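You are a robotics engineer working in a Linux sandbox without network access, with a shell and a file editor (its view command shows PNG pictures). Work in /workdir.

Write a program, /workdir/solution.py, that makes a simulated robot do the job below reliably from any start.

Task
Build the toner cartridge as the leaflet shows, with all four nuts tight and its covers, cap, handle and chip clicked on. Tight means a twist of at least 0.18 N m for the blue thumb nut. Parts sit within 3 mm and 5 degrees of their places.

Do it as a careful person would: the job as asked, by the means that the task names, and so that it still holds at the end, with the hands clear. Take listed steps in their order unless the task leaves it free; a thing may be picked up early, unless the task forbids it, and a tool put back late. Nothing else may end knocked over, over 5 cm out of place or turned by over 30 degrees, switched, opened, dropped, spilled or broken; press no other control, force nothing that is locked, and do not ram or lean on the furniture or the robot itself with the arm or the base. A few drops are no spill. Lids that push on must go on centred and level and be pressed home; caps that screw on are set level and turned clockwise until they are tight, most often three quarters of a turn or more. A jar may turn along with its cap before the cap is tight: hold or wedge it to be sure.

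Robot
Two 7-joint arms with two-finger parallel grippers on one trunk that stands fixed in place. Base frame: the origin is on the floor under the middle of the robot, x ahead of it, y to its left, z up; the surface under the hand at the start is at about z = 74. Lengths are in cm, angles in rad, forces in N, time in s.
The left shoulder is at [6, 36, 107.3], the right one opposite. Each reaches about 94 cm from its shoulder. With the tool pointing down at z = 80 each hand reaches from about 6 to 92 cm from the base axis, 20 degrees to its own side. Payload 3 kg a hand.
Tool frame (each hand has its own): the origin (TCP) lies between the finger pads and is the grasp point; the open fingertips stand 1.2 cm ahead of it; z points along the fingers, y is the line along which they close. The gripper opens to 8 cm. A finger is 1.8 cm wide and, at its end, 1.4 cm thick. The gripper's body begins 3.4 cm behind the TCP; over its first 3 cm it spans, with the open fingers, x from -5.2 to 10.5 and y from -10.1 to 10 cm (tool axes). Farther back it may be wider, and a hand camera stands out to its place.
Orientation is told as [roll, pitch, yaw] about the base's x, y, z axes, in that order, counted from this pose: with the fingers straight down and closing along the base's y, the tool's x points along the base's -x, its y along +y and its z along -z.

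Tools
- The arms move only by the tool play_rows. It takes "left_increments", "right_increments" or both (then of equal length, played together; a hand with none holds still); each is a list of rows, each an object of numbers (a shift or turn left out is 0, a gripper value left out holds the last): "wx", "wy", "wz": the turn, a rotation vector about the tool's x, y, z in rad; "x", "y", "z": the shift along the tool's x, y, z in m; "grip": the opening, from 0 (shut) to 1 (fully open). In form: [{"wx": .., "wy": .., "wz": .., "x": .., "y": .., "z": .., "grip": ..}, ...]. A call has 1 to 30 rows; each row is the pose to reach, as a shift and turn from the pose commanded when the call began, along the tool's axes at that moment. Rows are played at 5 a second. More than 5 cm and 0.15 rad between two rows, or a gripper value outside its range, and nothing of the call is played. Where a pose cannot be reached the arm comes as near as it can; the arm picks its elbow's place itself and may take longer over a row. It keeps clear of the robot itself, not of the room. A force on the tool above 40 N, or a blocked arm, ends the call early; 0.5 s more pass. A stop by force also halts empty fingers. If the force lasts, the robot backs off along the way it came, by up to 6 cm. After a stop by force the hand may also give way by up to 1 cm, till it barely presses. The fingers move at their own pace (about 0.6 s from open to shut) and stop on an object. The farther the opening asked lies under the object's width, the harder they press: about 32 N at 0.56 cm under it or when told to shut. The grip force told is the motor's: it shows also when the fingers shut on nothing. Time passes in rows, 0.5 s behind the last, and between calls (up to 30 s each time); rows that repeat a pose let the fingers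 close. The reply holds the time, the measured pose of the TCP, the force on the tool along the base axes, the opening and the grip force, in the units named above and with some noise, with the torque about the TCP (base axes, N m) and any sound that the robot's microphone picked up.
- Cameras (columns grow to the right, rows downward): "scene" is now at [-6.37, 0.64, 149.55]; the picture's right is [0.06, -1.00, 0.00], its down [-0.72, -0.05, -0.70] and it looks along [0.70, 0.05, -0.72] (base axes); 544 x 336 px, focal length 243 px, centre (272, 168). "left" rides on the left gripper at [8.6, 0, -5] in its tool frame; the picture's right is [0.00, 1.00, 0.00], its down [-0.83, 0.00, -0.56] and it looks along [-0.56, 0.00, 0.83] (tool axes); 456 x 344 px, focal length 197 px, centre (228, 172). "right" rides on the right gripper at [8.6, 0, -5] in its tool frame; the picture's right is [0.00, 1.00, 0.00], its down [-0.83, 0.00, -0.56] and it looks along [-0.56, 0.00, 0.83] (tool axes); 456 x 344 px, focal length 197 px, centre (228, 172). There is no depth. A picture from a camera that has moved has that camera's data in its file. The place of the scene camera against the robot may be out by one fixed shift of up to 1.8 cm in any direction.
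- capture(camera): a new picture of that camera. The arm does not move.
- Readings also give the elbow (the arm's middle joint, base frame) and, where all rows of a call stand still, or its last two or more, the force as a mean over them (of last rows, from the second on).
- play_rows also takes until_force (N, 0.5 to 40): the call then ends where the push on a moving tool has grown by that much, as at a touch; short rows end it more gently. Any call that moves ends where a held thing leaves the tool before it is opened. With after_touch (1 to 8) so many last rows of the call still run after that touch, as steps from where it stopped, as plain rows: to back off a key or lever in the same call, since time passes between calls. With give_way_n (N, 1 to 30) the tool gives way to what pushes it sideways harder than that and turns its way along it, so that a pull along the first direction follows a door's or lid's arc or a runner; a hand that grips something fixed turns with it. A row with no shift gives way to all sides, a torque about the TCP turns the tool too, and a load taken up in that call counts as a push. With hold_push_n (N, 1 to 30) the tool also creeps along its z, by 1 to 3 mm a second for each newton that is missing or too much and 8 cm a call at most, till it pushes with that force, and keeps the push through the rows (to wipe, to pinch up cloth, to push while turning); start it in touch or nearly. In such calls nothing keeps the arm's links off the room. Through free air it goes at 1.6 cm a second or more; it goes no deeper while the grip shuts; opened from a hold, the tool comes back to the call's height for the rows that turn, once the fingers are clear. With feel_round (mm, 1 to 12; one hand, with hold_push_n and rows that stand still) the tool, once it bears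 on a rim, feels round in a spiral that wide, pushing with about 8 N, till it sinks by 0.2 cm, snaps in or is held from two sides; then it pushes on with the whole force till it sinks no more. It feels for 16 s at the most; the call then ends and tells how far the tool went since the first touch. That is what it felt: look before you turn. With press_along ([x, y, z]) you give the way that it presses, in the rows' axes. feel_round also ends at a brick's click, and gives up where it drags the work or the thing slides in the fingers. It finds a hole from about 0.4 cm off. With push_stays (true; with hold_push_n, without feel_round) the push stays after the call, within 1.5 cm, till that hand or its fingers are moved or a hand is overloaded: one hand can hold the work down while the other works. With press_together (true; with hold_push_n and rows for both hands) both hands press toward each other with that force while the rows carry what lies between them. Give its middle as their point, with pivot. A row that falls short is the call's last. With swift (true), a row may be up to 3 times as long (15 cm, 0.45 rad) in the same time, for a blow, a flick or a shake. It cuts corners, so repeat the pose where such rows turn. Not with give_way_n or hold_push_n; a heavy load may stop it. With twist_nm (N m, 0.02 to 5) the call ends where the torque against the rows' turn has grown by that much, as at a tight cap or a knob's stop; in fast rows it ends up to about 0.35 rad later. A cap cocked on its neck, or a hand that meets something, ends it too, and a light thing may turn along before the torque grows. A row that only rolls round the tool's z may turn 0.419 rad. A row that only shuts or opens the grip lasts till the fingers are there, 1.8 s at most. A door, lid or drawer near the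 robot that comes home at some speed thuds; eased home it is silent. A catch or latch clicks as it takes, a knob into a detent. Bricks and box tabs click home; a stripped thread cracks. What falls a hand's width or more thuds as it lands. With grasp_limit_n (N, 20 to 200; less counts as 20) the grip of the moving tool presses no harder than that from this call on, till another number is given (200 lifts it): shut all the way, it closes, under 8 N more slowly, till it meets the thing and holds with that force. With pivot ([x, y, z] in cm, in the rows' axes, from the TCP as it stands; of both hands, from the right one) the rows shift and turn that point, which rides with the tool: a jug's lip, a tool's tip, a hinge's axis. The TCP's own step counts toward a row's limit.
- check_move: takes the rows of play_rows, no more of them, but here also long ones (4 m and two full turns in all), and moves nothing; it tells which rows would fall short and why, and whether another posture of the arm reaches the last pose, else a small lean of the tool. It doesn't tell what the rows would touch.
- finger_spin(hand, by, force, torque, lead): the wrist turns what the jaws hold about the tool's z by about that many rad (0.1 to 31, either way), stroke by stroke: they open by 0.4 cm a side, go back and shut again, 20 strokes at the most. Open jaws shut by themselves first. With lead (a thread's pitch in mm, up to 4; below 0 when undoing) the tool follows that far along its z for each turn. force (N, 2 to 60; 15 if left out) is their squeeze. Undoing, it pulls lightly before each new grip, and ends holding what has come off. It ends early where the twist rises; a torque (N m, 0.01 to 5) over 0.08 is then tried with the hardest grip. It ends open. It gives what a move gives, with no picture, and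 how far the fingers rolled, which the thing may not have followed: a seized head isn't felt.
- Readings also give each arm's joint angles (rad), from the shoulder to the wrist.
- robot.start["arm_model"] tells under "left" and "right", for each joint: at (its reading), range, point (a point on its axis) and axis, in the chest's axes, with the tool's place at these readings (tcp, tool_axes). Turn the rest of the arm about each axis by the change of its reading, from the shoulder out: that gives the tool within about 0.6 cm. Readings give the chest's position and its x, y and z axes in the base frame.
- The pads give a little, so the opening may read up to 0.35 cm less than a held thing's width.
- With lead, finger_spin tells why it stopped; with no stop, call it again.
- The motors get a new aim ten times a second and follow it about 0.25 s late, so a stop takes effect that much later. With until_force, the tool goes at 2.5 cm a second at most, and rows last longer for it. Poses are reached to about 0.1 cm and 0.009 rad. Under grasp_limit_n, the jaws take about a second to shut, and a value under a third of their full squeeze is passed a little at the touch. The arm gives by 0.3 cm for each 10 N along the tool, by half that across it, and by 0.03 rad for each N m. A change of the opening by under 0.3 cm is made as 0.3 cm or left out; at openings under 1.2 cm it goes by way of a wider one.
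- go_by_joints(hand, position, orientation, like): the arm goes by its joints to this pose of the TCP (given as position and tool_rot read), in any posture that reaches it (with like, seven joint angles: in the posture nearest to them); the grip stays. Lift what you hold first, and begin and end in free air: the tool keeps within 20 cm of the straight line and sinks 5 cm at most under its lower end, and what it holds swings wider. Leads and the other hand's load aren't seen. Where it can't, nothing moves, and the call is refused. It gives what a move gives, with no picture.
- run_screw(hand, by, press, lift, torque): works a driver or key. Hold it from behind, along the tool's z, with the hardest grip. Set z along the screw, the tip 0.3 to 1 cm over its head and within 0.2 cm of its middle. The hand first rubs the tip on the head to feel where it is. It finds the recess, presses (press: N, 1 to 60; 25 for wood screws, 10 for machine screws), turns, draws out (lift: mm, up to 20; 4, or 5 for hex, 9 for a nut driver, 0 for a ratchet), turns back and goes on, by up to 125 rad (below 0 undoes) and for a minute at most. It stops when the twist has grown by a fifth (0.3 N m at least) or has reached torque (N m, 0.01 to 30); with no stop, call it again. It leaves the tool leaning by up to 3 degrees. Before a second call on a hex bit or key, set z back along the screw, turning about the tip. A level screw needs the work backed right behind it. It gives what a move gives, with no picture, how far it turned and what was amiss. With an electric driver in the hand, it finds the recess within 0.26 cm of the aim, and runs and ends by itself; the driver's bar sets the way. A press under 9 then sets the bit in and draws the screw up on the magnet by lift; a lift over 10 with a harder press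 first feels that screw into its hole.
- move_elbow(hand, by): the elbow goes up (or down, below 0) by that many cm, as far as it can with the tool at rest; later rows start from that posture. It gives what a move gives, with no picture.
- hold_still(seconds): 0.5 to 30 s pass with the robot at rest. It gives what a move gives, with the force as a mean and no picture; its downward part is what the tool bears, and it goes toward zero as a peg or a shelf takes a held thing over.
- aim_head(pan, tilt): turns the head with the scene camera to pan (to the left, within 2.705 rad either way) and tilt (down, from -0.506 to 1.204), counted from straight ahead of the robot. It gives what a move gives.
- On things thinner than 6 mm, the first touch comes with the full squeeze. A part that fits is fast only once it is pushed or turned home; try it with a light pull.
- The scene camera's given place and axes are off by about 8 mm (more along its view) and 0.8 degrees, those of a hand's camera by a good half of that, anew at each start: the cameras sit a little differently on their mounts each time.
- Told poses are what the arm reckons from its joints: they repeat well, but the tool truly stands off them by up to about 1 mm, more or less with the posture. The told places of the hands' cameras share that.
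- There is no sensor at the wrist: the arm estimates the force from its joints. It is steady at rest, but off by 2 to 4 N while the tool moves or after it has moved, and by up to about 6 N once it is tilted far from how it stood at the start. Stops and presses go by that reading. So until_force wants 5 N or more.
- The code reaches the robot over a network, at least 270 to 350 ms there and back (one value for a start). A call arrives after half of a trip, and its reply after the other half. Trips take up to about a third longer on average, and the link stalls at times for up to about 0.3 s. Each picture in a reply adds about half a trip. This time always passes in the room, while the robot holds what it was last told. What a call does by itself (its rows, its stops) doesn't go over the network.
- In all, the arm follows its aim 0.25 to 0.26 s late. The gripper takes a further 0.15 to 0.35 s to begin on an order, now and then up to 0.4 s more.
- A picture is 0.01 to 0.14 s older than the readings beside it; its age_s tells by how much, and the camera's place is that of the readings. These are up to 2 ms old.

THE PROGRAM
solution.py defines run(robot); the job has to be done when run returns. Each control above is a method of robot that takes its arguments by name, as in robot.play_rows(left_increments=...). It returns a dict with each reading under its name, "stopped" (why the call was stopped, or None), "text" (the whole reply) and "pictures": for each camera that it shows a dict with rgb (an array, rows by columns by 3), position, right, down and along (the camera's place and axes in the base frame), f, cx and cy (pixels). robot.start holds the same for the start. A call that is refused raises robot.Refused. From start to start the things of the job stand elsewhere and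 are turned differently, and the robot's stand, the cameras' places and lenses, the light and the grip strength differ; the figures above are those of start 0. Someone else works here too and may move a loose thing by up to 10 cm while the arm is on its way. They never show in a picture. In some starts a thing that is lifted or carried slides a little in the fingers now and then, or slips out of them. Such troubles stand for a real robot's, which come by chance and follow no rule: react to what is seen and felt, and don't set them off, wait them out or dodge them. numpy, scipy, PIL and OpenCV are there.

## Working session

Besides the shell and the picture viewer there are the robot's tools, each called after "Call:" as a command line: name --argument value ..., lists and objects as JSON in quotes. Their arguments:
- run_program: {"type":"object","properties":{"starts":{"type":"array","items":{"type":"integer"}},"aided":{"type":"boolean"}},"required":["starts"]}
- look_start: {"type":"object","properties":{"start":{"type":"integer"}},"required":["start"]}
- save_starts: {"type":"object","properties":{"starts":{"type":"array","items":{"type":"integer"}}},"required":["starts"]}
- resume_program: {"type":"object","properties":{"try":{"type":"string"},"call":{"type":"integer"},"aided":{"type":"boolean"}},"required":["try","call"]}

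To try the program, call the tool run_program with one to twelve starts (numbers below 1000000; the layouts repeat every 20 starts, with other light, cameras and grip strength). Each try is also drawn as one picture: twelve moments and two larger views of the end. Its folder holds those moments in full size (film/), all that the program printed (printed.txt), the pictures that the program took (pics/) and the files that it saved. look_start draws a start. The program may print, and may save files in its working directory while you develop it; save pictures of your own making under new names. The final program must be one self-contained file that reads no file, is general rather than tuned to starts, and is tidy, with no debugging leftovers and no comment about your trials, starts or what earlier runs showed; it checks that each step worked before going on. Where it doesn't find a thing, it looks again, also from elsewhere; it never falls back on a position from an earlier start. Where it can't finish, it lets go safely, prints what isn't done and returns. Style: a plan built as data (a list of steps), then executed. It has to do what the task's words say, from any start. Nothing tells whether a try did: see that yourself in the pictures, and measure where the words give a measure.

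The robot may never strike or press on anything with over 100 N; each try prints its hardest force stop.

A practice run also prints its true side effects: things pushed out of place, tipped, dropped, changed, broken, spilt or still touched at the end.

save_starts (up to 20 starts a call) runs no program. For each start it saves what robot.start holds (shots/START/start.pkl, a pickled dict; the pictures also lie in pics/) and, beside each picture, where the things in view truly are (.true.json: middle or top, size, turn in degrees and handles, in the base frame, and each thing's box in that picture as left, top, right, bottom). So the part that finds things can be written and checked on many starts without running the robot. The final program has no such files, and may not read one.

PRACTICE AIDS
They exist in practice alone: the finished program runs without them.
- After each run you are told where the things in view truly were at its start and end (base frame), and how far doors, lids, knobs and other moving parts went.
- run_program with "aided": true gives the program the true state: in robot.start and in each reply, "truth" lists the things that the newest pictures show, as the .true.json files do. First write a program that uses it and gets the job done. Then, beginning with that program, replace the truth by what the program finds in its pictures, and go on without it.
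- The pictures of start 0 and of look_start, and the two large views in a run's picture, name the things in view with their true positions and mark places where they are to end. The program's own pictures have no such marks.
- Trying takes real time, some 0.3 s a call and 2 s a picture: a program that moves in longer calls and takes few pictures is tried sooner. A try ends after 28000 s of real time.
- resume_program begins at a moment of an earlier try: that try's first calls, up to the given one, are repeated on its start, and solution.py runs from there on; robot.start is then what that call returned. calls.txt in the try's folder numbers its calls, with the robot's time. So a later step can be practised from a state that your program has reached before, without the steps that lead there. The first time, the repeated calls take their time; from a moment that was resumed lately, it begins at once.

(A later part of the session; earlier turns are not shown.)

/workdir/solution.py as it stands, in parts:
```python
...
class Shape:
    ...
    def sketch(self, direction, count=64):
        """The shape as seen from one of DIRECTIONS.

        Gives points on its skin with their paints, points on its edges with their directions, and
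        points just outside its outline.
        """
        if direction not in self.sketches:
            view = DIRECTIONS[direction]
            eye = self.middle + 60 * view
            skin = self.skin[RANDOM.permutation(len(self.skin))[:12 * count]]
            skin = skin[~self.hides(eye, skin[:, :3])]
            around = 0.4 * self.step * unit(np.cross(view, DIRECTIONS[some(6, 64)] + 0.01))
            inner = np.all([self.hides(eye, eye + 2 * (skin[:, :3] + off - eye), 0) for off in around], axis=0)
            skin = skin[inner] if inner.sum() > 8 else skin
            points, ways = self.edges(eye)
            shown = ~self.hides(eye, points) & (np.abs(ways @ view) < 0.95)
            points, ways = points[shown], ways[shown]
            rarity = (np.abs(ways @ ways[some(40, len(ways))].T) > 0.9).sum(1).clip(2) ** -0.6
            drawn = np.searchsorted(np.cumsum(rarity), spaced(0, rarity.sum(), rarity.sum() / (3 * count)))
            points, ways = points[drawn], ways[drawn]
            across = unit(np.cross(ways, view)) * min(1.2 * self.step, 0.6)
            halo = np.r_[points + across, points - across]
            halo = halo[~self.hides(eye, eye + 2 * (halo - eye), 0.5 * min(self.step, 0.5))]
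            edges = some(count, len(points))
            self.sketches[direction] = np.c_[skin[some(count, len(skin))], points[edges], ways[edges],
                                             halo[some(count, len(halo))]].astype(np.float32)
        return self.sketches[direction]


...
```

```bash
cd /workdir && cp solution.py old/clean_v3.py && printf '%s\n' 2003 2004 2006 2009 2011 2014 2015 2016 2017 2019 | xargs -P2 -I{} sh -c 'timeout 200 python3 v/mem.py {} 2>&1 | tail -1 | sed "s/np.float32//g; s/[(),]//g; s/'"'"'//g" > v/s{}.txt'; for n in 2003 2004 2006 2009 2011 2014 2015 2016 2017 2019; do echo "$n $(cat v/s$n.txt)"; done; awk 'length>120' solution.py | wc -l; grep -n -i "trial\|start 0\|debug\|open(\"\|pickle" solution.py
```

```text
2003 end: cpu 31 peak 291 now 196 [housing [70.2 4.8 76.8] 2.03 rack [64.8 39.6 75.5] 1.74 mat [54.3 8.7 74.2] 1.89 tray [67.0 -25.4 74.7] 1.44 leaflet [94.6 4.8 86.8] 0.0 drum [64.9 34.3 76.7] 1.76 supply [64.9 44.9 76.7] 1.05 developer [64.9 39.7 76.7] 1.24 charge [64.9 29.0 76.6] 1.76 auger [65.0 50.2 76.6] 0.67 guard [67.0 -23.2 76.4] 2.07 metering [67.0 -30.5 75.8] 2.0 lid [67.0 -15.3 76.2] 1.87 bar [59.0 -36.1 76.0] 2.13 bar [74.9 -36.2 75.9] 1.98 cap [52.6 -3.8 75.4] 2.18 handle [51.1 4.1 75.4] 1.87 nut [57.4 5.6 75.4] 2.05 nut [57.4 11.6 75.4] 2.07 nut [53.0 12.2 75.4] 2.05 nut [57.4 17.6 75.4] 1.95 chip [49.0 13.4 75.2] 1.48]
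2004 end: cpu 31 peak 290 now 222 [housing [71.0 5.9 76.9] 2.0 rack [66.7 36.0 75.4] 1.8 mat [54.4 3.7 74.2] 1.87 tray [64.8 -29.9 74.8] 1.42 leaflet [92.5 5.9 86.8] 0.0 drum [67.0 30.7 76.5] 1.77 supply [66.8 41.3 76.4] 1.0 developer [66.9 36.1 76.4] 0.84 charge [67.0 25.4 76.5] 1.65 auger [66.5 46.4 76.5] 0.75 guard [64.8 -27.7 76.6] 2.01 metering [64.6 -35.1 75.8] 1.86 lid [65.1 -19.8 76.4] 1.92 bar [56.5 -40.4 76.1] 1.92 bar [72.4 -40.9 76.0] 1.9 cap [50.1 -5.0 75.2] 2.12 handle [51.5 3.7 75.8] 1.76 nut [54.4 -2.8 75.2] 2.0 nut [57.4 6.7 75.2] 2.08 nut [55.9 -8.2 75.3] 1.97 nut [48.3 -10.0 75.0] 1.55 chip [53.2 12.4 75.1] 1.91]
2006 end: cpu 31 peak 291 now 227 [housing [73.6 3.9 76.8] 1.86 rack [64.8 34.7 75.3] 1.86 mat [54.3 3.7 74.2] 1.9 tray [64.9 -27.3 74.7] 1.35 leaflet [92.9 4.0 86.8] 0.0 drum [64.8 29.3 76.5] 1.46 supply [64.8 39.9 76.4] 1.06 developer [64.8 34.8 76.5] 1.62 charge [64.8 24.1 76.5] 1.6 auger [64.8 45.1 76.4] 0.82 guard [64.9 -25.1 76.5] 2.01 metering [64.9 -32.5 75.8] 1.99 lid [64.9 -17.2 76.3] 1.98 bar [57.0 -38.1 75.9] 2.0 bar [72.9 -38.1 75.9] 1.98 cap [50.1 -4.4 75.2] 2.21 handle [51.5 2.1 75.3] 1.75 nut [55.5 11.6 75.3] 2.08 nut [57.4 6.7 75.3] 2.09 nut [60.9 0.9 74.9] 1.63 nut [53.8 -11.1 74.4] 1.39 chip [50.6 11.5 75.2] 1.86]
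2009 end: cpu 31 peak 293 now 206 [housing [75.8 3.8 76.9] 1.99 rack [69.1 36.1 75.4] 1.7 mat [59.5 3.7 74.3] 1.84 tray [71.4 -29.4 74.7] 1.47 leaflet [98.0 3.8 86.8] 0.0 drum [69.0 30.9 76.6] 1.85 supply [69.2 41.4 76.5] 0.87 developer [69.1 36.3 76.6] 1.76 charge [68.9 25.5 76.6] 1.71 auger [69.3 46.6 76.5] 0.71 guard [71.5 -27.2 76.5] 2.14 metering [71.3 -34.6 75.8] 1.99 lid [71.6 -19.3 76.3] 1.99 bar [63.2 -40.0 75.9] 2.08 bar [79.2 -40.3 75.9] 1.94 cap [56.4 -9.4 75.2] 2.07 handle [54.5 4.9 75.3] 1.7 nut [62.4 6.7 75.3] 2.1 nut [62.5 12.7 75.3] 2.1 nut [62.4 0.7 75.3] 2.08 nut [62.4 -5.3 75.3] 2.08 chip [57.0 18.3 75.1] 1.43]
2011 end: cpu 35 peak 291 now 219 [housing [74.8 13.6 76.9] 1.92 rack [63.8 45.2 75.4] 1.8 mat [54.4 13.7 74.3] 1.85 tray [64.9 -17.3 74.7] 1.41 leaflet [91.3 13.6 86.8] 0.0 drum [64.0 40.0 76.6] 1.82 supply [63.7 50.6 76.6] 0.93 developer [63.9 45.4 76.5] 0.8 charge [64.2 34.7 76.6] 1.74 auger [63.5 55.9 76.5] 0.64 guard [64.9 -15.1 76.5] 2.23 metering [64.9 -22.5 75.7] 2.0 lid [64.9 -7.2 76.3] 2.17 bar [56.9 -28.1 75.9] 2.17 bar [72.9 -28.1 75.9] 2.15 cap [56.5 -0.9 75.0] 2.13 handle [52.8 9.5 75.3] 1.9 nut [57.4 4.7 75.3] 2.14 nut [57.5 10.7 75.3] 2.12 nut [57.5 16.7 75.3] 2.11 nut [56.3 25.2 75.3] 2.13 chip [51.5 23.8 75.3] 1.38]
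2014 end: cpu 33 peak 291 now 245 [housing [77.4 -1.7 76.8] 2.01 rack [70.4 30.6 75.4] 1.81 mat [59.4 -1.2 74.2] 1.87 tray [69.2 -33.4 74.7] 1.57 leaflet [98.5 -1.7 86.8] 0.0 drum [70.3 25.4 76.5] 1.64 supply [70.5 35.9 76.4] 0.95 developer [70.5 30.8 76.5] 1.77 charge [70.3 20.1 76.5] 1.65 auger [70.6 41.1 76.5] 0.75 guard [69.4 -31.3 76.4] 2.19 metering [68.8 -38.7 75.7] 1.9 lid [70.0 -23.4 76.2] 2.04 bar [60.5 -43.6 75.8] 2.23 bar [76.4 -44.8 75.8] 2.16 cap [59.6 1.1 75.1] 2.24 handle [56.4 -5.6 75.2] 1.84 nut [55.5 10.1 75.2] 2.08 nut [61.4 7.1 75.2] 2.12 nut [62.4 -10.3 75.3] 2.06 nut [60.6 13.5 74.9] 1.87 chip [54.8 4.8 75.1] 1.73]
2015 end: cpu 32 peak 285 now 227 [housing [71.8 5.6 77.0] 2.08 rack [65.9 35.4 75.5] 1.84 mat [54.2 3.7 74.1] 1.85 tray [64.3 -30.2 74.8] 1.47 leaflet [91.2 5.6 86.8] 0.0 drum [66.0 30.1 76.6] 1.64 supply [65.9 40.6 76.5] 0.92 developer [66.0 35.5 76.6] 1.58 charge [66.1 24.8 76.6] 1.65 auger [65.8 45.8 76.5] 0.72 guard [64.1 -28.0 76.6] 2.19 metering [64.8 -35.3 75.9] 2.04 lid [63.5 -20.2 76.4] 2.12 bar [73.1 -40.2 76.1] 2.19 bar [57.3 -41.5 76.1] 2.18 cap [49.0 -4.8 75.4] 2.24 handle [51.5 3.7 76.1] 1.88 nut [56.3 -7.3 75.4] 2.15 nut [53.2 17.4 75.4] 2.16 nut [55.3 12.7 75.4] 2.18 nut [51.6 -9.9 75.4] 2.14 chip [49.8 10.3 75.2] 1.72]
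2016 end: cpu 33 peak 293 now 224 [housing [74.5 -1.6 76.8] 2.05 rack [64.7 30.5 75.3] 1.83 mat [53.9 -0.4 74.2] 1.86 tray [63.1 -33.4 74.7] 1.42 leaflet [94.1 -1.5 86.8] 0.0 drum [64.6 25.3 76.5] 1.87 supply [64.7 35.9 76.4] 1.03 developer [64.6 30.6 76.4] 1.01 charge [64.5 20.0 76.4] 1.56 auger [64.7 41.1 76.4] 0.76 guard [63.1 -31.3 76.5] 2.22 metering [62.9 -38.6 75.7] 2.08 lid [63.4 -23.4 76.3] 2.03 bar [54.8 -44.0 75.9] 2.18 bar [70.8 -44.5 75.8] 2.16 cap [53.4 -14.4 75.2] 2.2 handle [51.2 -0.5 75.8] 1.83 nut [55.3 1.2 75.2] 2.13 nut [56.8 8.7 75.2] 2.15 nut [47.8 -11.1 74.8] 1.97 nut [45.9 4.8 75.1] 1.55 chip [50.9 9.6 75.2] 1.36]
2017 end: cpu 33 peak 293 now 156 [housing [71.8 1.8 76.9] 2.13 rack [64.5 35.3 75.4] 1.86 mat [54.5 3.7 74.3] 2.07 tray [64.6 -29.1 74.7] 1.56 leaflet [92.7 1.8 86.8] 0.0 drum [64.3 30.1 76.6] 1.85 supply [64.7 40.5 76.4] 0.98 developer [64.5 35.4 76.5] 1.85 charge [64.0 24.8 76.6] 1.73 auger [64.9 45.7 76.4] 0.77 guard [64.6 -27.0 76.5] 2.21 metering [64.6 -34.3 75.7] 2.08 lid [64.7 -19.1 76.3] 2.11 bar [56.6 -39.9 75.9] 2.21 bar [72.6 -40.0 75.9] 2.19 cap [50.8 -1.1 75.2] 2.17 handle [47.8 6.5 75.1] 1.88 nut [57.5 6.7 75.3] 2.17 nut [57.5 -5.3 75.3] 2.1 nut [48.0 13.4 74.7] 2.02 nut [53.0 18.6 74.9] 2.1 chip [56.8 15.0 75.1] 1.81]
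2019 end: cpu 33 peak 293 now 206 [housing [71.8 0.5 76.8] 1.99 rack [66.5 35.8 75.5] 1.81 mat [54.3 3.6 74.2] 2.03 tray [66.2 -29.7 74.7] 1.39 leaflet [93.0 0.5 86.8] 0.0 drum [66.4 30.6 76.5] 1.76 supply [66.6 41.1 76.4] 0.93 developer [66.4 35.9 76.5] 1.79 charge [66.3 25.3 76.5] 1.73 auger [66.6 46.3 76.4] 0.69 guard [66.3 -27.6 76.5] 2.11 metering [65.9 -35.0 75.7] 2.01 lid [66.8 -19.7 76.3] 1.95 bar [73.5 -41.0 75.8] 2.15 bar [57.6 -40.1 75.9] 2.14 cap [48.2 -9.0 75.0] 2.18 handle [47.7 5.8 75.1] 1.8 nut [53.1 -10.0 75.2] 2.08 nut [57.4 12.6 75.2] 2.1 nut [57.4 6.6 75.2] 2.1 nut [56.3 -4.1 75.2] 2.02 chip [51.3 -0.9 75.0] 1.74]
0
```

Call:
run_program --starts '[2013,3001,3002,3005,3007,3008,3010,3012,3018,3013,3014,3017]'

```text
start 2013: the program ran to its end; ended at 1284 s after 581 calls; force stops 0; side effects: none; picture: runs/038_start2013/film.png
truly, at the start (base frame, cm): cartridge housing middle [73.2, 4.3, 76.9], turned -97.0 degrees; toner auger middle [64.2, 46.3, 76.6], turned 4.0 degrees; supply roller middle [64.6, 41.1, 76.6], turned 4.0 degrees; developer roller middle [65.0, 36.0, 76.6], turned 4.0 degrees; imaging drum middle [65.4, 30.6, 76.6], turned 4.0 degrees; charge roller middle [65.8, 25.4, 76.6], turned 4.0 degrees; metering bar middle [64.9, -32.5, 75.8], turned 0.0 degrees; bearing bar middle [56.9, -38.1, 75.9], turned -90.0 degrees; bearing bar middle [72.9, -38.1, 75.9], turned -90.0 degrees; hopper lid middle [64.9, -17.2, 76.3], turned 0.0 degrees; drum guard middle [62.8, -24.5, 76.5], turned 179.0 degrees; blue thumb nut middle [55.7, 17.6, 75.3], turned -38.0 degrees; blue thumb nut middle [52.7, -3.2, 75.3], turned -152.0 degrees; blue thumb nut middle [57.4, 6.7, 75.3], turned -90.0 degrees; blue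 thumb nut middle [57.4, -5.3, 75.3], turned -90.0 degrees; filler cap middle [52.3, -9.8, 75.3], turned 166.0 degrees
truly, at the end (base frame, cm): cartridge housing middle [71.9, 4.5, 76.9], turned -96.0 degrees; developer roller middle [74.1, 4.3, 76.4], turned 84.0 degrees; imaging drum middle [76.5, 4.1, 76.2], turned 84.0 degrees; metering bar middle [71.6, 4.6, 77.9], turned -96.0 degrees; bearing bar middle [71.7, -8.9, 78.2], turned -96.0 degrees; bearing bar middle [74.4, 17.6, 78.2], turned -96.0 degrees; hopper lid middle [67.4, 4.9, 78.0], turned -96.0 degrees; drum guard middle [77.9, 3.8, 78.6], turned -96.0 degrees; blue thumb nut middle [71.8, 17.8, 79.3], turned -71.0 degrees; blue thumb nut middle [69.0, -8.6, 79.3], turned -151.0 degrees; blue thumb nut middle [71.2, 10.8, 78.9], turned -119.0 degrees; blue thumb nut middle [70.0, -1.6, 78.9], turned 172.0 degrees; filler cap middle [66.6, -3.8, 78.8], turned 168.0 degrees; carrying handle middle [67.5, 4.9, 79.4], turned -96.0 degrees; counter chip middle [65.0, 14.7, 76.3], turned -96.0 degrees; roller board middle [65.0, 36.0, 75.4], turned -86.0 degrees
Done: find the parts.
Done: set the housing within reach.
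Done: lay in the auger.
Done: lay in the supply roller.
Done: lay in the developer roller.
Done: lay in the charge roller.
Done: lay in the drum.
Done: put on the left bearing bar.
Done: put on the right bearing bar.
Done: click on the hopper lid.
Done: put on the metering bar.
Done: put on nut 1.
Done: put on nut 2.
Done: put on nut 3.
Done: put on nut 4.
Done: tighten nut 1.
Done: tighten nut 2.
Done: tighten nut 3.
Done: tighten nut 4.
  the guard can't be mounted as it is held
Done: click on the drum guard.
Done: click on the chip.
Done: click on the handle.
Done: click on the cap.

start 3001: the program ran to its end; ended at 1385 s after 620 calls; force stops 0; side effects: none; picture: runs/038_start3001/film.png
truly, at the start (base frame, cm): cartridge housing middle [75.8, -8.6, 76.9], turned -93.0 degrees; toner auger middle [71.1, 35.6, 76.6], turned -1.0 degrees; supply roller middle [71.1, 30.4, 76.6], turned -1.0 degrees; developer roller middle [71.0, 25.2, 76.6], turned -1.0 degrees; imaging drum middle [71.0, 19.8, 76.6], turned -1.0 degrees; charge roller middle [70.9, 14.6, 76.6], turned -1.0 degrees; metering bar middle [68.4, -45.1, 75.8], turned 2.0 degrees; bearing bar middle [60.6, -51.0, 75.9], turned -88.0 degrees; bearing bar middle [76.6, -50.4, 75.9], turned -88.0 degrees; hopper lid middle [67.8, -29.9, 76.3], turned 2.0 degrees; drum guard middle [79.0, -37.6, 76.2], turned -4.0 degrees; blue thumb nut middle [53.0, 5.2, 75.0], turned 109.0 degrees; blue thumb nut middle [62.4, -9.3, 75.3], turned -90.0 degrees; blue thumb nut middle [62.4, -3.3, 75.3], turned -90.0 degrees; blue thumb nut middle [60.8, -15.1, 75.3], turned 26.0 degrees; filler cap middle [57.1, -2.5, 75.3], turned -96.0 degrees
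truly, at the end (base frame, cm): cartridge housing middle [74.9, -8.8, 76.9], turned -92.0 degrees; supply roller middle [75.3, -8.7, 76.0], turned -92.0 degrees; developer roller middle [77.2, -8.8, 76.4], turned 87.0 degrees; imaging drum middle [79.5, -8.9, 76.2], turned 88.0 degrees; charge roller middle [81.5, -9.0, 76.8], turned 88.0 degrees; metering bar middle [74.6, -8.7, 77.9], turned -93.0 degrees; bearing bar middle [75.5, -22.1, 78.2], turned -93.0 degrees; bearing bar middle [76.6, 4.5, 78.2], turned -93.0 degrees; hopper lid middle [70.3, -8.6, 78.0], turned -92.0 degrees; drum guard middle [80.9, -9.0, 78.6], turned -92.0 degrees; blue thumb nut middle [74.0, 4.6, 79.3], turned -92.0 degrees; blue thumb nut middle [73.3, -14.9, 78.9], turned 159.0 degrees; blue thumb nut middle [73.9, -2.5, 78.9], turned -132.0 degrees; blue thumb nut middle [72.8, -22.0, 79.3], turned -24.0 degrees; filler cap middle [70.1, -17.4, 78.8], turned -96.0 degrees; carrying handle middle [70.5, -8.6, 79.4], turned -92.0 degrees
Done: find the parts.
Done: set the housing within reach.
Done: lay in the auger.
Done: lay in the supply roller.
Done: lay in the developer roller.
Done: lay in the charge roller.
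Done: lay in the drum.
Done: put on the left bearing bar.
Done: put on the right bearing bar.
Done: click on the hopper lid.
Done: put on the metering bar.
Done: put on nut 1.
Done: put on nut 2.
Done: put on nut 3.
Done: put on nut 4.
Done: tighten nut 1.
Done: tighten nut 2.
Done: tighten nut 3.
Done: tighten nut 4.
Done: click on the drum guard.
Done: click on the chip.
Done: click on the handle.
Done: click on the cap.

start 3002: the program ran to its end; ended at 1292 s after 602 calls; force stops 0; side effects: none; picture: runs/038_start3002/film.png
truly, at the start (base frame, cm): cartridge housing middle [72.4, 12.3, 76.9], turned -99.0 degrees; toner auger middle [64.3, 56.2, 76.6], turned -1.0 degrees; supply roller middle [64.2, 51.0, 76.6], turned -1.0 degrees; developer roller middle [64.1, 45.8, 76.6], turned -1.0 degrees; imaging drum middle [64.0, 40.4, 76.6], turned -1.0 degrees; charge roller middle [63.9, 35.2, 76.6], turned -1.0 degrees; metering bar middle [64.0, -25.2, 75.8], turned -7.0 degrees; bearing bar middle [55.4, -29.9, 75.9], turned -97.0 degrees; bearing bar middle [71.3, -31.7, 75.9], turned -97.0 degrees; hopper lid middle [65.8, -10.1, 76.3], turned -7.0 degrees; drum guard middle [64.9, -17.9, 76.5], turned -7.0 degrees; blue thumb nut middle [54.0, 24.9, 75.3], turned 35.0 degrees; blue thumb nut middle [49.6, 1.6, 75.3], turned 84.0 degrees; blue thumb nut middle [55.6, 16.3, 75.3], turned -5.0 degrees; blue thumb nut middle [56.1, 1.8, 75.3], turned 27.0 degrees; filler cap middle [48.2, 6.3, 75.1], turned 44.0 degrees
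truly, at the end (base frame, cm): cartridge housing middle [71.6, 12.6, 76.9], turned -101.0 degrees; developer roller middle [73.8, 12.2, 76.4], turned -101.0 degrees; imaging drum middle [76.1, 11.8, 76.2], turned 79.0 degrees; metering bar middle [71.3, 12.7, 77.9], turned -101.0 degrees; bearing bar middle [70.3, -0.6, 78.2], turned -101.0 degrees; bearing bar middle [75.2, 25.5, 78.2], turned -101.0 degrees; hopper lid middle [67.1, 13.5, 78.0], turned -101.0 degrees; drum guard middle [77.5, 11.5, 78.6], turned -101.0 degrees; blue thumb nut middle [72.6, 26.0, 79.3], turned -2.0 degrees; blue thumb nut middle [67.7, -0.2, 79.3], turned 57.0 degrees; blue thumb nut middle [71.5, 18.9, 78.9], turned -52.0 degrees; blue thumb nut middle [69.2, 6.8, 78.9], turned -83.0 degrees; filler cap middle [65.6, 4.8, 78.8], turned 37.0 degrees; carrying handle middle [67.3, 13.4, 79.4], turned -100.0 degrees; counter chip middle [65.6, 23.4, 76.3], turned -101.0 degrees; roller board middle [64.1, 45.8, 75.4], turned -91.0 degrees
Done: find the parts.
Done: set the housing within reach.
Done: lay in the auger.
Done: lay in the supply roller.
Done: lay in the developer roller.
Done: lay in the charge roller.
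Done: lay in the drum.
Done: put on the left bearing bar.
Done: put on the right bearing bar.
Done: click on the hopper lid.
Done: put on the metering bar.
Done: put on nut 1.
Done: put on nut 2.
Done: put on nut 3.
Done: put on nut 4.
Done: tighten nut 1.
Done: tighten nut 2.
Done: tighten nut 3.
Done: tighten nut 4.
Done: click on the drum guard.
Done: click on the chip.
Done: click on the handle.
Done: click on the cap.

start 3005: the program ran to its end; ended at 1332 s after 594 calls; force stops 0; side effects: none; picture: runs/038_start3005/film.png
truly, at the start (base frame, cm): cartridge housing middle [72.1, 6.4, 76.9], turned -97.0 degrees; toner auger middle [63.2, 51.3, 76.6], turned 3.0 degrees; supply roller middle [63.5, 46.1, 76.6], turned 3.0 degrees; developer roller middle [63.7, 40.9, 76.6], turned 3.0 degrees; imaging drum middle [64.0, 35.5, 76.6], turned 3.0 degrees; charge roller middle [64.3, 30.3, 76.6], turned 3.0 degrees; metering bar middle [66.5, -30.5, 75.8], turned -3.0 degrees; bearing bar middle [58.2, -35.6, 75.9], turned -93.0 degrees; bearing bar middle [74.2, -36.6, 75.9], turned -93.0 degrees; hopper lid middle [67.4, -15.3, 76.3], turned -3.0 degrees; drum guard middle [67.0, -23.2, 76.5], turned -3.0 degrees; blue thumb nut middle [56.3, 24.7, 75.3], turned 8.0 degrees; blue thumb nut middle [57.4, 5.7, 75.3], turned -90.0 degrees; blue thumb nut middle [52.0, 23.3, 75.1], turned -143.0 degrees; blue thumb nut middle [55.0, -6.1, 75.0], turned 83.0 degrees; filler cap middle [51.8, 0.9, 75.3], turned -130.0 degrees
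truly, at the end (base frame, cm): cartridge housing middle [72.4, 6.5, 76.9], turned -97.0 degrees; developer roller middle [74.7, 6.3, 76.4], turned 83.0 degrees; imaging drum middle [77.0, 6.1, 76.2], turned 83.0 degrees; metering bar middle [72.0, 6.6, 77.9], turned -97.0 degrees; bearing bar middle [72.0, -6.8, 78.2], turned -97.0 degrees; bearing bar middle [75.1, 19.6, 78.2], turned -97.0 degrees; hopper lid middle [67.9, 7.0, 78.0], turned -97.0 degrees; drum guard middle [78.4, 5.8, 78.6], turned -97.0 degrees; blue thumb nut middle [72.4, 19.9, 79.3], turned 134.0 degrees; blue thumb nut middle [70.4, 0.5, 78.9], turned 169.0 degrees; blue thumb nut middle [69.4, -6.5, 79.3], turned 146.0 degrees; blue thumb nut middle [71.8, 12.8, 78.9], turned 130.0 degrees; filler cap middle [67.0, -1.7, 78.8], turned -127.0 degrees; carrying handle middle [68.0, 7.0, 79.4], turned -97.0 degrees; counter chip middle [65.6, 16.9, 76.4], turned -96.0 degrees; roller board middle [63.7, 40.9, 75.4], turned -87.0 degrees
Done: find the parts.
Done: set the housing within reach.
Done: lay in the auger.
Done: lay in the supply roller.
Done: lay in the developer roller.
Done: lay in the charge roller.
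Done: lay in the drum.
  the bar slipped out of the fingers
Done: put on the left bearing bar.
Done: put on the right bearing bar.
Done: click on the hopper lid.
Done: put on the metering bar.
Done: put on nut 1.
Done: put on nut 2.
Done: put on nut 3.
Done: put on nut 4.
Done: tighten nut 1.
Done: tighten nut 2.
Done: tighten nut 3.
Done: tighten nut 4.
Done: click on the drum guard.
Done: click on the chip.
Done: click on the handle.
Done: click on the cap.

start 3007: the program ran to its end; ended at 1342 s after 604 calls; force stops 1, the hardest at 40 N; side effects: none; picture: runs/038_start3007/film.png
truly, at the start (base frame, cm): cartridge housing middle [73.4, 2.0, 76.9], turned -88.0 degrees; toner auger middle [64.1, 45.8, 76.6], turned 1.0 degrees; supply roller middle [64.3, 40.6, 76.6], turned 1.0 degrees; developer roller middle [64.4, 35.4, 76.6], turned 1.0 degrees; imaging drum middle [64.5, 30.0, 76.6], turned 1.0 degrees; charge roller middle [64.6, 24.8, 76.6], turned 1.0 degrees; metering bar middle [64.6, -33.3, 75.8], turned -3.0 degrees; bearing bar middle [56.3, -38.5, 75.9], turned -93.0 degrees; bearing bar middle [72.3, -39.3, 75.9], turned -93.0 degrees; hopper lid middle [65.3, -18.1, 76.3], turned -3.0 degrees; drum guard middle [64.9, -25.9, 76.5], turned -3.0 degrees; blue thumb nut middle [54.3, 11.3, 75.3], turned 20.0 degrees; blue thumb nut middle [58.8, 3.8, 75.3], turned 46.0 degrees; blue thumb nut middle [53.3, 6.7, 75.3], turned 57.0 degrees; blue thumb nut middle [48.0, 6.7, 75.0], turned -20.0 degrees; filler cap middle [51.6, -6.3, 75.3], turned -90.0 degrees
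truly, at the end (base frame, cm): cartridge housing middle [71.1, 1.0, 76.9], turned -87.0 degrees; developer roller middle [73.4, 1.2, 76.4], turned 93.0 degrees; imaging drum middle [75.8, 1.3, 76.2], turned 93.0 degrees; metering bar middle [70.7, 1.0, 77.9], turned -87.0 degrees; bearing bar middle [72.9, -12.2, 78.2], turned -87.0 degrees; bearing bar middle [71.5, 14.4, 78.2], turned -87.0 degrees; hopper lid middle [66.5, 0.8, 78.0], turned -87.0 degrees; drum guard middle [77.1, 1.3, 78.6], turned -87.0 degrees; blue thumb nut middle [69.5, 7.1, 78.9], turned -24.0 degrees; blue thumb nut middle [70.1, -5.3, 78.9], turned -82.0 degrees; blue thumb nut middle [70.3, -12.4, 79.3], turned -3.0 degrees; blue thumb nut middle [68.9, 14.2, 79.3], turned 136.0 degrees; filler cap middle [67.1, -8.0, 78.8], turned -102.0 degrees; carrying handle middle [66.7, 0.8, 79.4], turned -87.0 degrees; counter chip middle [62.7, 10.1, 76.4], turned 94.0 degrees; roller board middle [64.4, 35.4, 75.4], turned -89.0 degrees
Done: find the parts.
Done: set the housing within reach.
Done: lay in the auger.
Done: lay in the supply roller.
Done: lay in the developer roller.
Done: lay in the charge roller.
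Done: lay in the drum.
Done: put on the left bearing bar.
Done: put on the right bearing bar.
Done: click on the hopper lid.
Done: put on the metering bar.
Done: put on nut 1.
Done: put on nut 2.
Done: put on nut 3.
Done: put on nut 4.
  the hand met something while it turned the nut
Done: tighten nut 1.
Done: tighten nut 2.
Done: tighten nut 3.
Done: tighten nut 4.
Done: click on the drum guard.
Done: click on the chip.
Done: click on the handle.
Done: click on the cap.

start 3008: the program ran to its end; ended at 1417 s after 634 calls; force stops 0; side effects: none; picture: runs/038_start3008/film.png
truly, at the start (base frame, cm): cartridge housing middle [78.3, 10.0, 76.9], turned -89.0 degrees; toner auger middle [69.9, 50.1, 76.6], turned 0.0 degrees; supply roller middle [69.9, 44.9, 76.6], turned 0.0 degrees; developer roller middle [69.9, 39.7, 76.6], turned 0.0 degrees; imaging drum middle [69.9, 34.3, 76.6], turned 0.0 degrees; charge roller middle [69.9, 29.1, 76.6], turned 0.0 degrees; metering bar middle [70.0, -30.2, 75.8], turned 3.0 degrees; bearing bar middle [62.3, -36.2, 75.9], turned -87.0 degrees; bearing bar middle [78.3, -35.4, 75.9], turned -87.0 degrees; hopper lid middle [69.2, -15.0, 76.3], turned 3.0 degrees; drum guard middle [69.6, -22.9, 76.5], turned 3.0 degrees; blue thumb nut middle [63.0, 6.5, 75.3], turned -106.0 degrees; blue thumb nut middle [60.7, 22.1, 75.3], turned 52.0 degrees; blue thumb nut middle [57.8, 8.5, 75.3], turned 73.0 degrees; blue thumb nut middle [56.8, -5.2, 75.3], turned 4.0 degrees; filler cap middle [61.4, -2.1, 75.3], turned 24.0 degrees
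truly, at the end (base frame, cm): cartridge housing middle [75.8, 10.1, 76.9], turned -89.0 degrees; developer roller middle [78.0, 10.2, 76.4], turned 91.0 degrees; imaging drum middle [80.4, 10.1, 76.2], turned 91.0 degrees; metering bar middle [75.4, 10.2, 77.9], turned -89.0 degrees; bearing bar middle [77.1, -3.1, 78.2], turned -89.0 degrees; bearing bar middle [76.7, 23.5, 78.2], turned -89.0 degrees; hopper lid middle [71.2, 10.1, 78.0], turned -89.0 degrees; drum guard middle [81.8, 10.2, 78.6], turned -89.0 degrees; blue thumb nut middle [74.5, 3.9, 78.9], turned 126.0 degrees; blue thumb nut middle [74.4, 16.3, 78.9], turned 30.0 degrees; blue thumb nut middle [74.1, 23.4, 79.3], turned 71.0 degrees; blue thumb nut middle [74.4, -3.2, 79.3], turned -39.0 degrees; filler cap middle [71.5, 1.3, 78.8], turned 33.0 degrees; carrying handle middle [71.4, 10.1, 79.4], turned 91.0 degrees; counter chip middle [67.7, 19.5, 76.3], turned -89.0 degrees; roller board middle [69.9, 39.7, 75.4], turned -90.0 degrees
Done: find the parts.
Done: set the housing within reach.
Done: lay in the auger.
Done: lay in the supply roller.
Done: lay in the developer roller.
Done: lay in the charge roller.
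Done: lay in the drum.
Done: put on the left bearing bar.
Done: put on the right bearing bar.
Done: click on the hopper lid.
Done: put on the metering bar.
Done: put on nut 1.
Done: put on nut 2.
Done: put on nut 3.
Done: put on nut 4.
Done: tighten nut 1.
Done: tighten nut 2.
Done: tighten nut 3.
Done: tighten nut 4.
Done: click on the drum guard.
Done: click on the chip.
Done: click on the handle.
Done: click on the cap.

start 3010: the program ran to its end; ended at 1315 s after 585 calls; force stops 0; side effects: none; picture: runs/038_start3010/film.png
truly, at the start (base frame, cm): cartridge housing middle [72.0, 2.9, 76.9], turned -87.0 degrees; toner auger middle [64.6, 46.0, 76.6], turned -1.0 degrees; supply roller middle [64.6, 40.8, 76.6], turned -1.0 degrees; developer roller middle [64.5, 35.6, 76.6], turned -1.0 degrees; imaging drum middle [64.4, 30.2, 76.6], turned -1.0 degrees; charge roller middle [64.3, 25.0, 76.6], turned -1.0 degrees; metering bar middle [64.5, -34.4, 75.8], turned -6.0 degrees; bearing bar middle [55.9, -39.0, 75.9], turned -96.0 degrees; bearing bar middle [71.8, -40.9, 75.9], turned -96.0 degrees; hopper lid middle [66.2, -19.2, 76.3], turned -6.0 degrees; drum guard middle [73.0, -27.6, 76.5], turned 169.0 degrees; blue thumb nut middle [54.2, 17.3, 75.3], turned -41.0 degrees; blue thumb nut middle [48.1, 16.5, 74.8], turned 66.0 degrees; blue thumb nut middle [56.1, -3.7, 75.3], turned 50.0 degrees; blue thumb nut middle [51.9, 11.5, 75.3], turned 118.0 degrees; filler cap middle [49.1, -3.3, 75.3], turned -107.0 degrees
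truly, at the end (base frame, cm): cartridge housing middle [72.2, 3.1, 76.9], turned -88.0 degrees; developer roller middle [74.4, 3.3, 76.4], turned 92.0 degrees; imaging drum middle [76.8, 3.3, 76.2], turned 92.0 degrees; metering bar middle [71.8, 3.1, 77.9], turned -88.0 degrees; bearing bar middle [73.7, -10.1, 78.2], turned -88.0 degrees; bearing bar middle [72.9, 16.5, 78.2], turned -88.0 degrees; hopper lid middle [67.6, 3.0, 78.0], turned -88.0 degrees; drum guard middle [78.2, 3.3, 78.6], turned -88.0 degrees; blue thumb nut middle [70.7, 9.3, 78.9], turned -85.0 degrees; blue thumb nut middle [70.2, 16.4, 79.3], turned 24.0 degrees; blue thumb nut middle [71.0, -3.1, 78.9], turned -59.0 degrees; blue thumb nut middle [71.1, -10.2, 79.3], turned 72.0 degrees; filler cap middle [68.0, -5.8, 78.8], turned -103.0 degrees; carrying handle middle [67.7, 3.0, 79.4], turned -88.0 degrees; counter chip middle [63.9, 12.4, 76.4], turned 93.0 degrees; roller board middle [64.5, 35.6, 75.4], turned -91.0 degrees
Done: find the parts.
Done: set the housing within reach.
Done: lay in the auger.
Done: lay in the supply roller.
Done: lay in the developer roller.
Done: lay in the charge roller.
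Done: lay in the drum.
Done: put on the left bearing bar.
Done: put on the right bearing bar.
Done: click on the hopper lid.
Done: put on the metering bar.
Done: put on nut 1.
Done: put on nut 2.
Done: put on nut 3.
Done: put on nut 4.
Done: tighten nut 1.
Done: tighten nut 2.
Done: tighten nut 3.
Done: tighten nut 4.
Done: click on the drum guard.
Done: click on the chip.
Done: click on the handle.
Done: click on the cap.

start 3012: the program ran to its end; ended at 1289 s after 572 calls; force stops 0; side effects: none; picture: runs/038_start3012/film.png
truly, at the start (base frame, cm): cartridge housing middle [74.7, 6.0, 76.9], turned -91.0 degrees; toner auger middle [62.8, 46.2, 76.6], turned 1.0 degrees; supply roller middle [63.0, 41.0, 76.6], turned 1.0 degrees; developer roller middle [63.1, 35.8, 76.6], turned 1.0 degrees; imaging drum middle [63.2, 30.4, 76.6], turned 1.0 degrees; charge roller middle [63.3, 25.2, 76.6], turned 1.0 degrees; metering bar middle [63.1, -35.1, 75.8], turned -2.0 degrees; bearing bar middle [54.9, -40.4, 75.9], turned -92.0 degrees; bearing bar middle [70.9, -41.0, 75.9], turned -92.0 degrees; hopper lid middle [63.6, -19.9, 76.3], turned -2.0 degrees; drum guard middle [63.3, -27.7, 76.5], turned -2.0 degrees; blue thumb nut middle [59.7, 3.4, 75.3], turned -162.0 degrees; blue thumb nut middle [48.1, 11.5, 74.8], turned 157.0 degrees; blue thumb nut middle [56.9, 18.7, 75.0], turned 105.0 degrees; blue thumb nut middle [57.4, -5.3, 75.3], turned -90.0 degrees; filler cap middle [48.0, -7.7, 75.1], turned -9.0 degrees
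truly, at the end (base frame, cm): cartridge housing middle [71.1, 6.1, 76.9], turned -91.0 degrees; supply roller middle [71.5, 6.1, 76.0], turned 89.0 degrees; developer roller middle [73.4, 6.0, 76.4], turned 89.0 degrees; imaging drum middle [75.8, 6.0, 76.2], turned 89.0 degrees; charge roller middle [77.7, 6.0, 76.8], turned 89.0 degrees; metering bar middle [70.8, 6.0, 77.9], turned -91.0 degrees; bearing bar middle [72.1, -7.2, 78.2], turned -91.0 degrees; bearing bar middle [72.4, 19.4, 78.2], turned -91.0 degrees; hopper lid middle [66.5, 6.1, 78.0], turned -91.0 degrees; drum guard middle [77.1, 6.0, 78.6], turned -91.0 degrees; blue thumb nut middle [69.9, 12.3, 78.9], turned 131.0 degrees; blue thumb nut middle [69.8, 19.4, 79.3], turned 11.0 degrees; carrying handle middle [66.7, 6.1, 79.4], turned -91.0 degrees; roller board middle [63.1, 35.8, 75.4], turned -89.0 degrees; cover board middle [63.2, -29.9, 74.7], turned -92.0 degrees
Done: find the parts.
Done: set the housing within reach.
Done: lay in the auger.
Done: lay in the supply roller.
Done: lay in the developer roller.
Done: lay in the charge roller.
Done: lay in the drum.
Done: put on the left bearing bar.
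Done: put on the right bearing bar.
Done: click on the hopper lid.
Done: put on the metering bar.
Done: put on nut 1.
Done: put on nut 2.
Done: put on nut 3.
Done: put on nut 4.
Done: tighten nut 1.
Done: tighten nut 2.
Done: tighten nut 3.
Done: tighten nut 4.
Done: click on the drum guard.
Done: click on the chip.
Done: click on the handle.
Done: click on the cap.

start 3018: the program ran to its end; ended at 1404 s after 612 calls; force stops 0; side effects: none; picture: runs/038_start3018/film.png
truly, at the start (base frame, cm): cartridge housing middle [74.8, 9.5, 76.9], turned -91.0 degrees; toner auger middle [64.9, 50.1, 76.6], turned 0.0 degrees; supply roller middle [64.9, 44.9, 76.6], turned 0.0 degrees; developer roller middle [64.9, 39.7, 76.6], turned 0.0 degrees; imaging drum middle [64.9, 34.3, 76.6], turned 0.0 degrees; charge roller middle [64.9, 29.1, 76.6], turned 0.0 degrees; metering bar middle [64.3, -30.0, 75.8], turned 1.0 degrees; bearing bar middle [56.4, -35.8, 75.9], turned -89.0 degrees; bearing bar middle [72.4, -35.4, 75.9], turned -89.0 degrees; hopper lid middle [63.9, -14.8, 76.3], turned 1.0 degrees; drum guard middle [64.1, -22.7, 76.5], turned 1.0 degrees; blue thumb nut middle [57.1, 17.5, 75.3], turned -91.0 degrees; blue thumb nut middle [55.9, 10.2, 75.3], turned -30.0 degrees; blue thumb nut middle [49.0, 1.6, 75.3], turned -48.0 degrees; blue thumb nut middle [54.3, 1.7, 75.3], turned 123.0 degrees; filler cap middle [51.6, -5.4, 75.3], turned 110.0 degrees
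truly, at the end (base frame, cm): cartridge housing middle [71.3, 9.7, 76.9], turned -92.0 degrees; developer roller middle [73.5, 9.6, 76.4], turned 87.0 degrees; imaging drum middle [75.9, 9.5, 76.2], turned 87.0 degrees; metering bar middle [70.9, 9.8, 77.9], turned -93.0 degrees; bearing bar middle [71.8, -3.6, 78.2], turned -92.0 degrees; bearing bar middle [73.0, 23.0, 78.2], turned -93.0 degrees; hopper lid middle [66.7, 9.9, 78.0], turned -92.0 degrees; drum guard middle [77.3, 9.5, 78.6], turned -92.0 degrees; blue thumb nut middle [70.2, 16.0, 78.9], turned -134.0 degrees; blue thumb nut middle [69.7, 3.6, 78.9], turned -125.0 degrees; blue thumb nut middle [70.3, 23.1, 79.3], turned -70.0 degrees; blue thumb nut middle [69.2, -3.5, 79.3], turned 104.0 degrees; filler cap middle [66.5, 1.1, 78.8], turned 105.0 degrees; carrying handle middle [66.8, 9.9, 79.4], turned -93.0 degrees; counter chip middle [63.7, 19.5, 76.3], turned 88.0 degrees; roller board middle [64.9, 39.7, 75.4], turned -90.0 degrees
Done: find the parts.
Done: set the housing within reach.
Done: lay in the auger.
Done: lay in the supply roller.
Done: lay in the developer roller.
Done: lay in the charge roller.
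Done: lay in the drum.
Done: put on the left bearing bar.
Done: put on the right bearing bar.
Done: click on the hopper lid.
Done: put on the metering bar.
Done: put on nut 1.
Done: put on nut 2.
Done: put on nut 3.
Done: put on nut 4.
Done: tighten nut 1.
Done: tighten nut 2.
Done: tighten nut 3.
Done: tighten nut 4.
Done: click on the drum guard.
Done: click on the chip.
Done: click on the handle.
Done: click on the cap.

start 3013: the program ran to its end; ended at 1705 s after 840 calls; force stops 0; side effects: none; picture: runs/038_start3013/film.png
truly, at the start (base frame, cm): cartridge housing middle [73.2, 4.3, 76.9], turned -97.0 degrees; toner auger middle [64.3, 46.3, 76.6], turned 4.0 degrees; supply roller middle [64.6, 41.1, 76.6], turned 4.0 degrees; developer roller middle [65.0, 35.9, 76.6], turned 4.0 degrees; imaging drum middle [65.4, 30.5, 76.6], turned 4.0 degrees; charge roller middle [65.8, 25.4, 76.6], turned 4.0 degrees; metering bar middle [64.9, -32.5, 75.8], turned 0.0 degrees; bearing bar middle [56.9, -38.1, 75.9], turned -90.0 degrees; bearing bar middle [72.9, -38.1, 75.9], turned -90.0 degrees; hopper lid middle [64.9, -17.3, 76.3], turned 0.0 degrees; drum guard middle [62.8, -24.5, 76.5], turned 179.0 degrees; blue thumb nut middle [55.7, 17.6, 75.3], turned -38.0 degrees; blue thumb nut middle [52.7, -3.2, 75.3], turned -152.0 degrees; blue thumb nut middle [57.4, 6.7, 75.3], turned -90.0 degrees; blue thumb nut middle [57.4, -5.3, 75.3], turned -90.0 degrees; filler cap middle [52.3, -9.8, 75.3], turned 166.0 degrees
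truly, at the end (base frame, cm): cartridge housing middle [70.9, 4.6, 76.9], turned -98.0 degrees; developer roller middle [73.1, 4.3, 76.4], turned 82.0 degrees; imaging drum middle [75.5, 3.9, 76.2], turned 82.0 degrees; metering bar middle [70.6, 4.7, 77.9], turned -98.0 degrees; bearing bar middle [70.1, -8.7, 78.2], turned -98.0 degrees; bearing bar middle [73.8, 17.6, 78.2], turned -98.0 degrees; hopper lid middle [66.3, 5.2, 78.0], turned -98.0 degrees; drum guard middle [76.8, 3.7, 78.6], turned -98.0 degrees; blue thumb nut middle [71.2, 17.9, 79.3], turned -77.0 degrees; carrying handle middle [66.5, 5.2, 79.4], turned -98.0 degrees; counter chip middle [64.4, 15.1, 76.4], turned -98.0 degrees; roller board middle [65.0, 35.9, 75.4], turned -86.0 degrees; cover board middle [64.9, -27.3, 74.7], turned -90.0 degrees
Done: find the parts.
Done: set the housing within reach.
Done: lay in the auger.
Done: lay in the supply roller.
Done: lay in the developer roller.
Done: lay in the charge roller.
Done: lay in the drum.
Done: put on the left bearing bar.
Done: put on the right bearing bar.
Done: click on the hopper lid.
  the metering slipped out of the fingers
Done: put on the metering bar.
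Done: put on nut 1.
Done: put on nut 2.
Done: put on nut 3.
Done: put on nut 4.
Done: tighten nut 1.
Done: tighten nut 2.
Done: tighten nut 3.
Done: tighten nut 4.
Done: click on the drum guard.
Could not click on the chip: the chip could not be brought to its place.
Done: click on the handle.
Done: click on the cap.
Done: click on the chip.

start 3014: the program ran to its end; ended at 1279 s after 591 calls; force stops 0; side effects: none; picture: runs/038_start3014/film.png
truly, at the start (base frame, cm): cartridge housing middle [77.3, -1.7, 76.9], turned -91.0 degrees; toner auger middle [70.5, 41.0, 76.6], turned -1.0 degrees; supply roller middle [70.5, 35.8, 76.6], turned -1.0 degrees; developer roller middle [70.4, 30.6, 76.6], turned -1.0 degrees; imaging drum middle [70.3, 25.2, 76.6], turned -1.0 degrees; charge roller middle [70.3, 20.0, 76.6], turned -1.0 degrees; metering bar middle [68.9, -38.7, 75.8], turned -4.0 degrees; bearing bar middle [60.5, -43.7, 75.9], turned -94.0 degrees; bearing bar middle [76.5, -44.8, 75.9], turned -94.0 degrees; hopper lid middle [70.0, -23.4, 76.3], turned -4.0 degrees; drum guard middle [69.4, -31.3, 76.5], turned -4.0 degrees; blue thumb nut middle [60.5, 13.5, 75.0], turned -157.0 degrees; blue thumb nut middle [55.5, 10.0, 75.3], turned 120.0 degrees; blue thumb nut middle [61.4, 7.0, 75.3], turned -64.0 degrees; blue thumb nut middle [62.4, -10.3, 75.3], turned -90.0 degrees; filler cap middle [59.6, 1.0, 75.3], turned -143.0 degrees
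truly, at the end (base frame, cm): cartridge housing middle [74.8, -1.8, 76.9], turned -91.0 degrees; developer roller middle [77.1, -1.8, 76.4], turned 89.0 degrees; imaging drum middle [79.4, -1.8, 76.2], turned 89.0 degrees; metering bar middle [74.4, -1.7, 77.9], turned -91.0 degrees; bearing bar middle [75.7, -15.1, 78.2], turned -91.0 degrees; bearing bar middle [76.2, 11.6, 78.2], turned -91.0 degrees; hopper lid middle [70.2, -1.7, 78.0], turned -91.0 degrees; drum guard middle [80.8, -1.9, 78.6], turned -91.0 degrees; blue thumb nut middle [73.5, 11.6, 79.3], turned -123.0 degrees; blue thumb nut middle [73.6, 4.5, 78.9], turned 69.0 degrees; blue thumb nut middle [73.0, -15.0, 79.3], turned -112.0 degrees; blue thumb nut middle [73.4, -7.9, 78.9], turned 138.0 degrees; filler cap middle [70.2, -10.5, 78.8], turned -143.0 degrees; carrying handle middle [70.4, -1.7, 79.4], turned -91.0 degrees; counter chip middle [67.0, 7.9, 76.3], turned -92.0 degrees; cover board middle [69.3, -33.5, 74.7], turned -94.0 degrees
Done: find the parts.
Done: set the housing within reach.
Done: lay in the auger.
Done: lay in the supply roller.
Done: lay in the developer roller.
Done: lay in the charge roller.
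Done: lay in the drum.
Done: put on the left bearing bar.
Done: put on the right bearing bar.
Done: click on the hopper lid.
Done: put on the metering bar.
Done: put on nut 1.
Done: put on nut 2.
  the fingers did not close on the nut
Done: put on nut 3.
Done: put on nut 4.
Done: tighten nut 1.
Done: tighten nut 2.
Done: tighten nut 3.
Done: tighten nut 4.
Done: click on the drum guard.
Done: click on the chip.
Done: click on the handle.
Done: click on the cap.

start 3017: the program ran to its end; ended at 1255 s after 564 calls; force stops 0; side effects: none; picture: runs/038_start3017/film.png
truly, at the start (base frame, cm): cartridge housing middle [71.7, 1.8, 76.9], turned -89.0 degrees; toner auger middle [64.8, 45.8, 76.6], turned -2.0 degrees; supply roller middle [64.6, 40.6, 76.6], turned -2.0 degrees; developer roller middle [64.4, 35.4, 76.6], turned -2.0 degrees; imaging drum middle [64.2, 30.0, 76.6], turned -2.0 degrees; charge roller middle [64.0, 24.8, 76.6], turned -2.0 degrees; metering bar middle [64.6, -34.3, 75.8], turned 0.0 degrees; bearing bar middle [56.6, -39.8, 75.9], turned -90.0 degrees; bearing bar middle [72.6, -39.9, 75.9], turned -90.0 degrees; hopper lid middle [64.7, -19.0, 76.3], turned 0.0 degrees; drum guard middle [64.6, -26.9, 76.5], turned 0.0 degrees; blue thumb nut middle [52.9, 18.6, 75.0], turned 112.0 degrees; blue thumb nut middle [48.0, 13.4, 74.8], turned -163.0 degrees; blue thumb nut middle [57.4, 6.7, 75.3], turned -90.0 degrees; blue thumb nut middle [57.4, -5.3, 75.3], turned -90.0 degrees; filler cap middle [50.8, -1.1, 75.3], turned -118.0 degrees
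truly, at the end (base frame, cm): cartridge housing middle [71.8, 1.7, 76.9], turned -89.0 degrees; developer roller middle [74.1, 1.8, 76.4], turned 91.0 degrees; imaging drum middle [76.4, 1.8, 76.2], turned 91.0 degrees; metering bar middle [71.4, 1.7, 77.9], turned -89.0 degrees; bearing bar middle [73.1, -11.6, 78.2], turned -89.0 degrees; bearing bar middle [72.7, 15.0, 78.2], turned -89.0 degrees; hopper lid middle [67.2, 1.6, 78.0], turned -89.0 degrees; drum guard middle [77.8, 1.8, 78.6], turned -89.0 degrees; blue thumb nut middle [70.1, 14.9, 79.3], turned 5.0 degrees; blue thumb nut middle [70.4, 7.8, 78.9], turned 92.0 degrees; blue thumb nut middle [70.5, -11.7, 79.3], turned -132.0 degrees; blue thumb nut middle [70.6, -4.6, 78.9], turned 145.0 degrees; filler cap middle [67.5, -7.2, 78.8], turned -118.0 degrees; carrying handle middle [67.4, 1.6, 79.4], turned -89.0 degrees; counter chip middle [63.7, 11.0, 76.3], turned -88.0 degrees; roller board middle [64.4, 35.4, 75.4], turned -92.0 degrees
Done: find the parts.
Done: set the housing within reach.
Done: lay in the auger.
Done: lay in the supply roller.
Done: lay in the developer roller.
Done: lay in the charge roller.
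Done: lay in the drum.
Done: put on the left bearing bar.
Done: put on the right bearing bar.
Done: click on the hopper lid.
Done: put on the metering bar.
Done: put on nut 1.
Done: put on nut 2.
Done: put on nut 3.
Done: put on nut 4.
Done: tighten nut 1.
Done: tighten nut 2.
Done: tighten nut 3.
Done: tighten nut 4.
Done: click on the drum guard.
Done: click on the chip.
Done: click on the handle.
Done: click on the cap.
```

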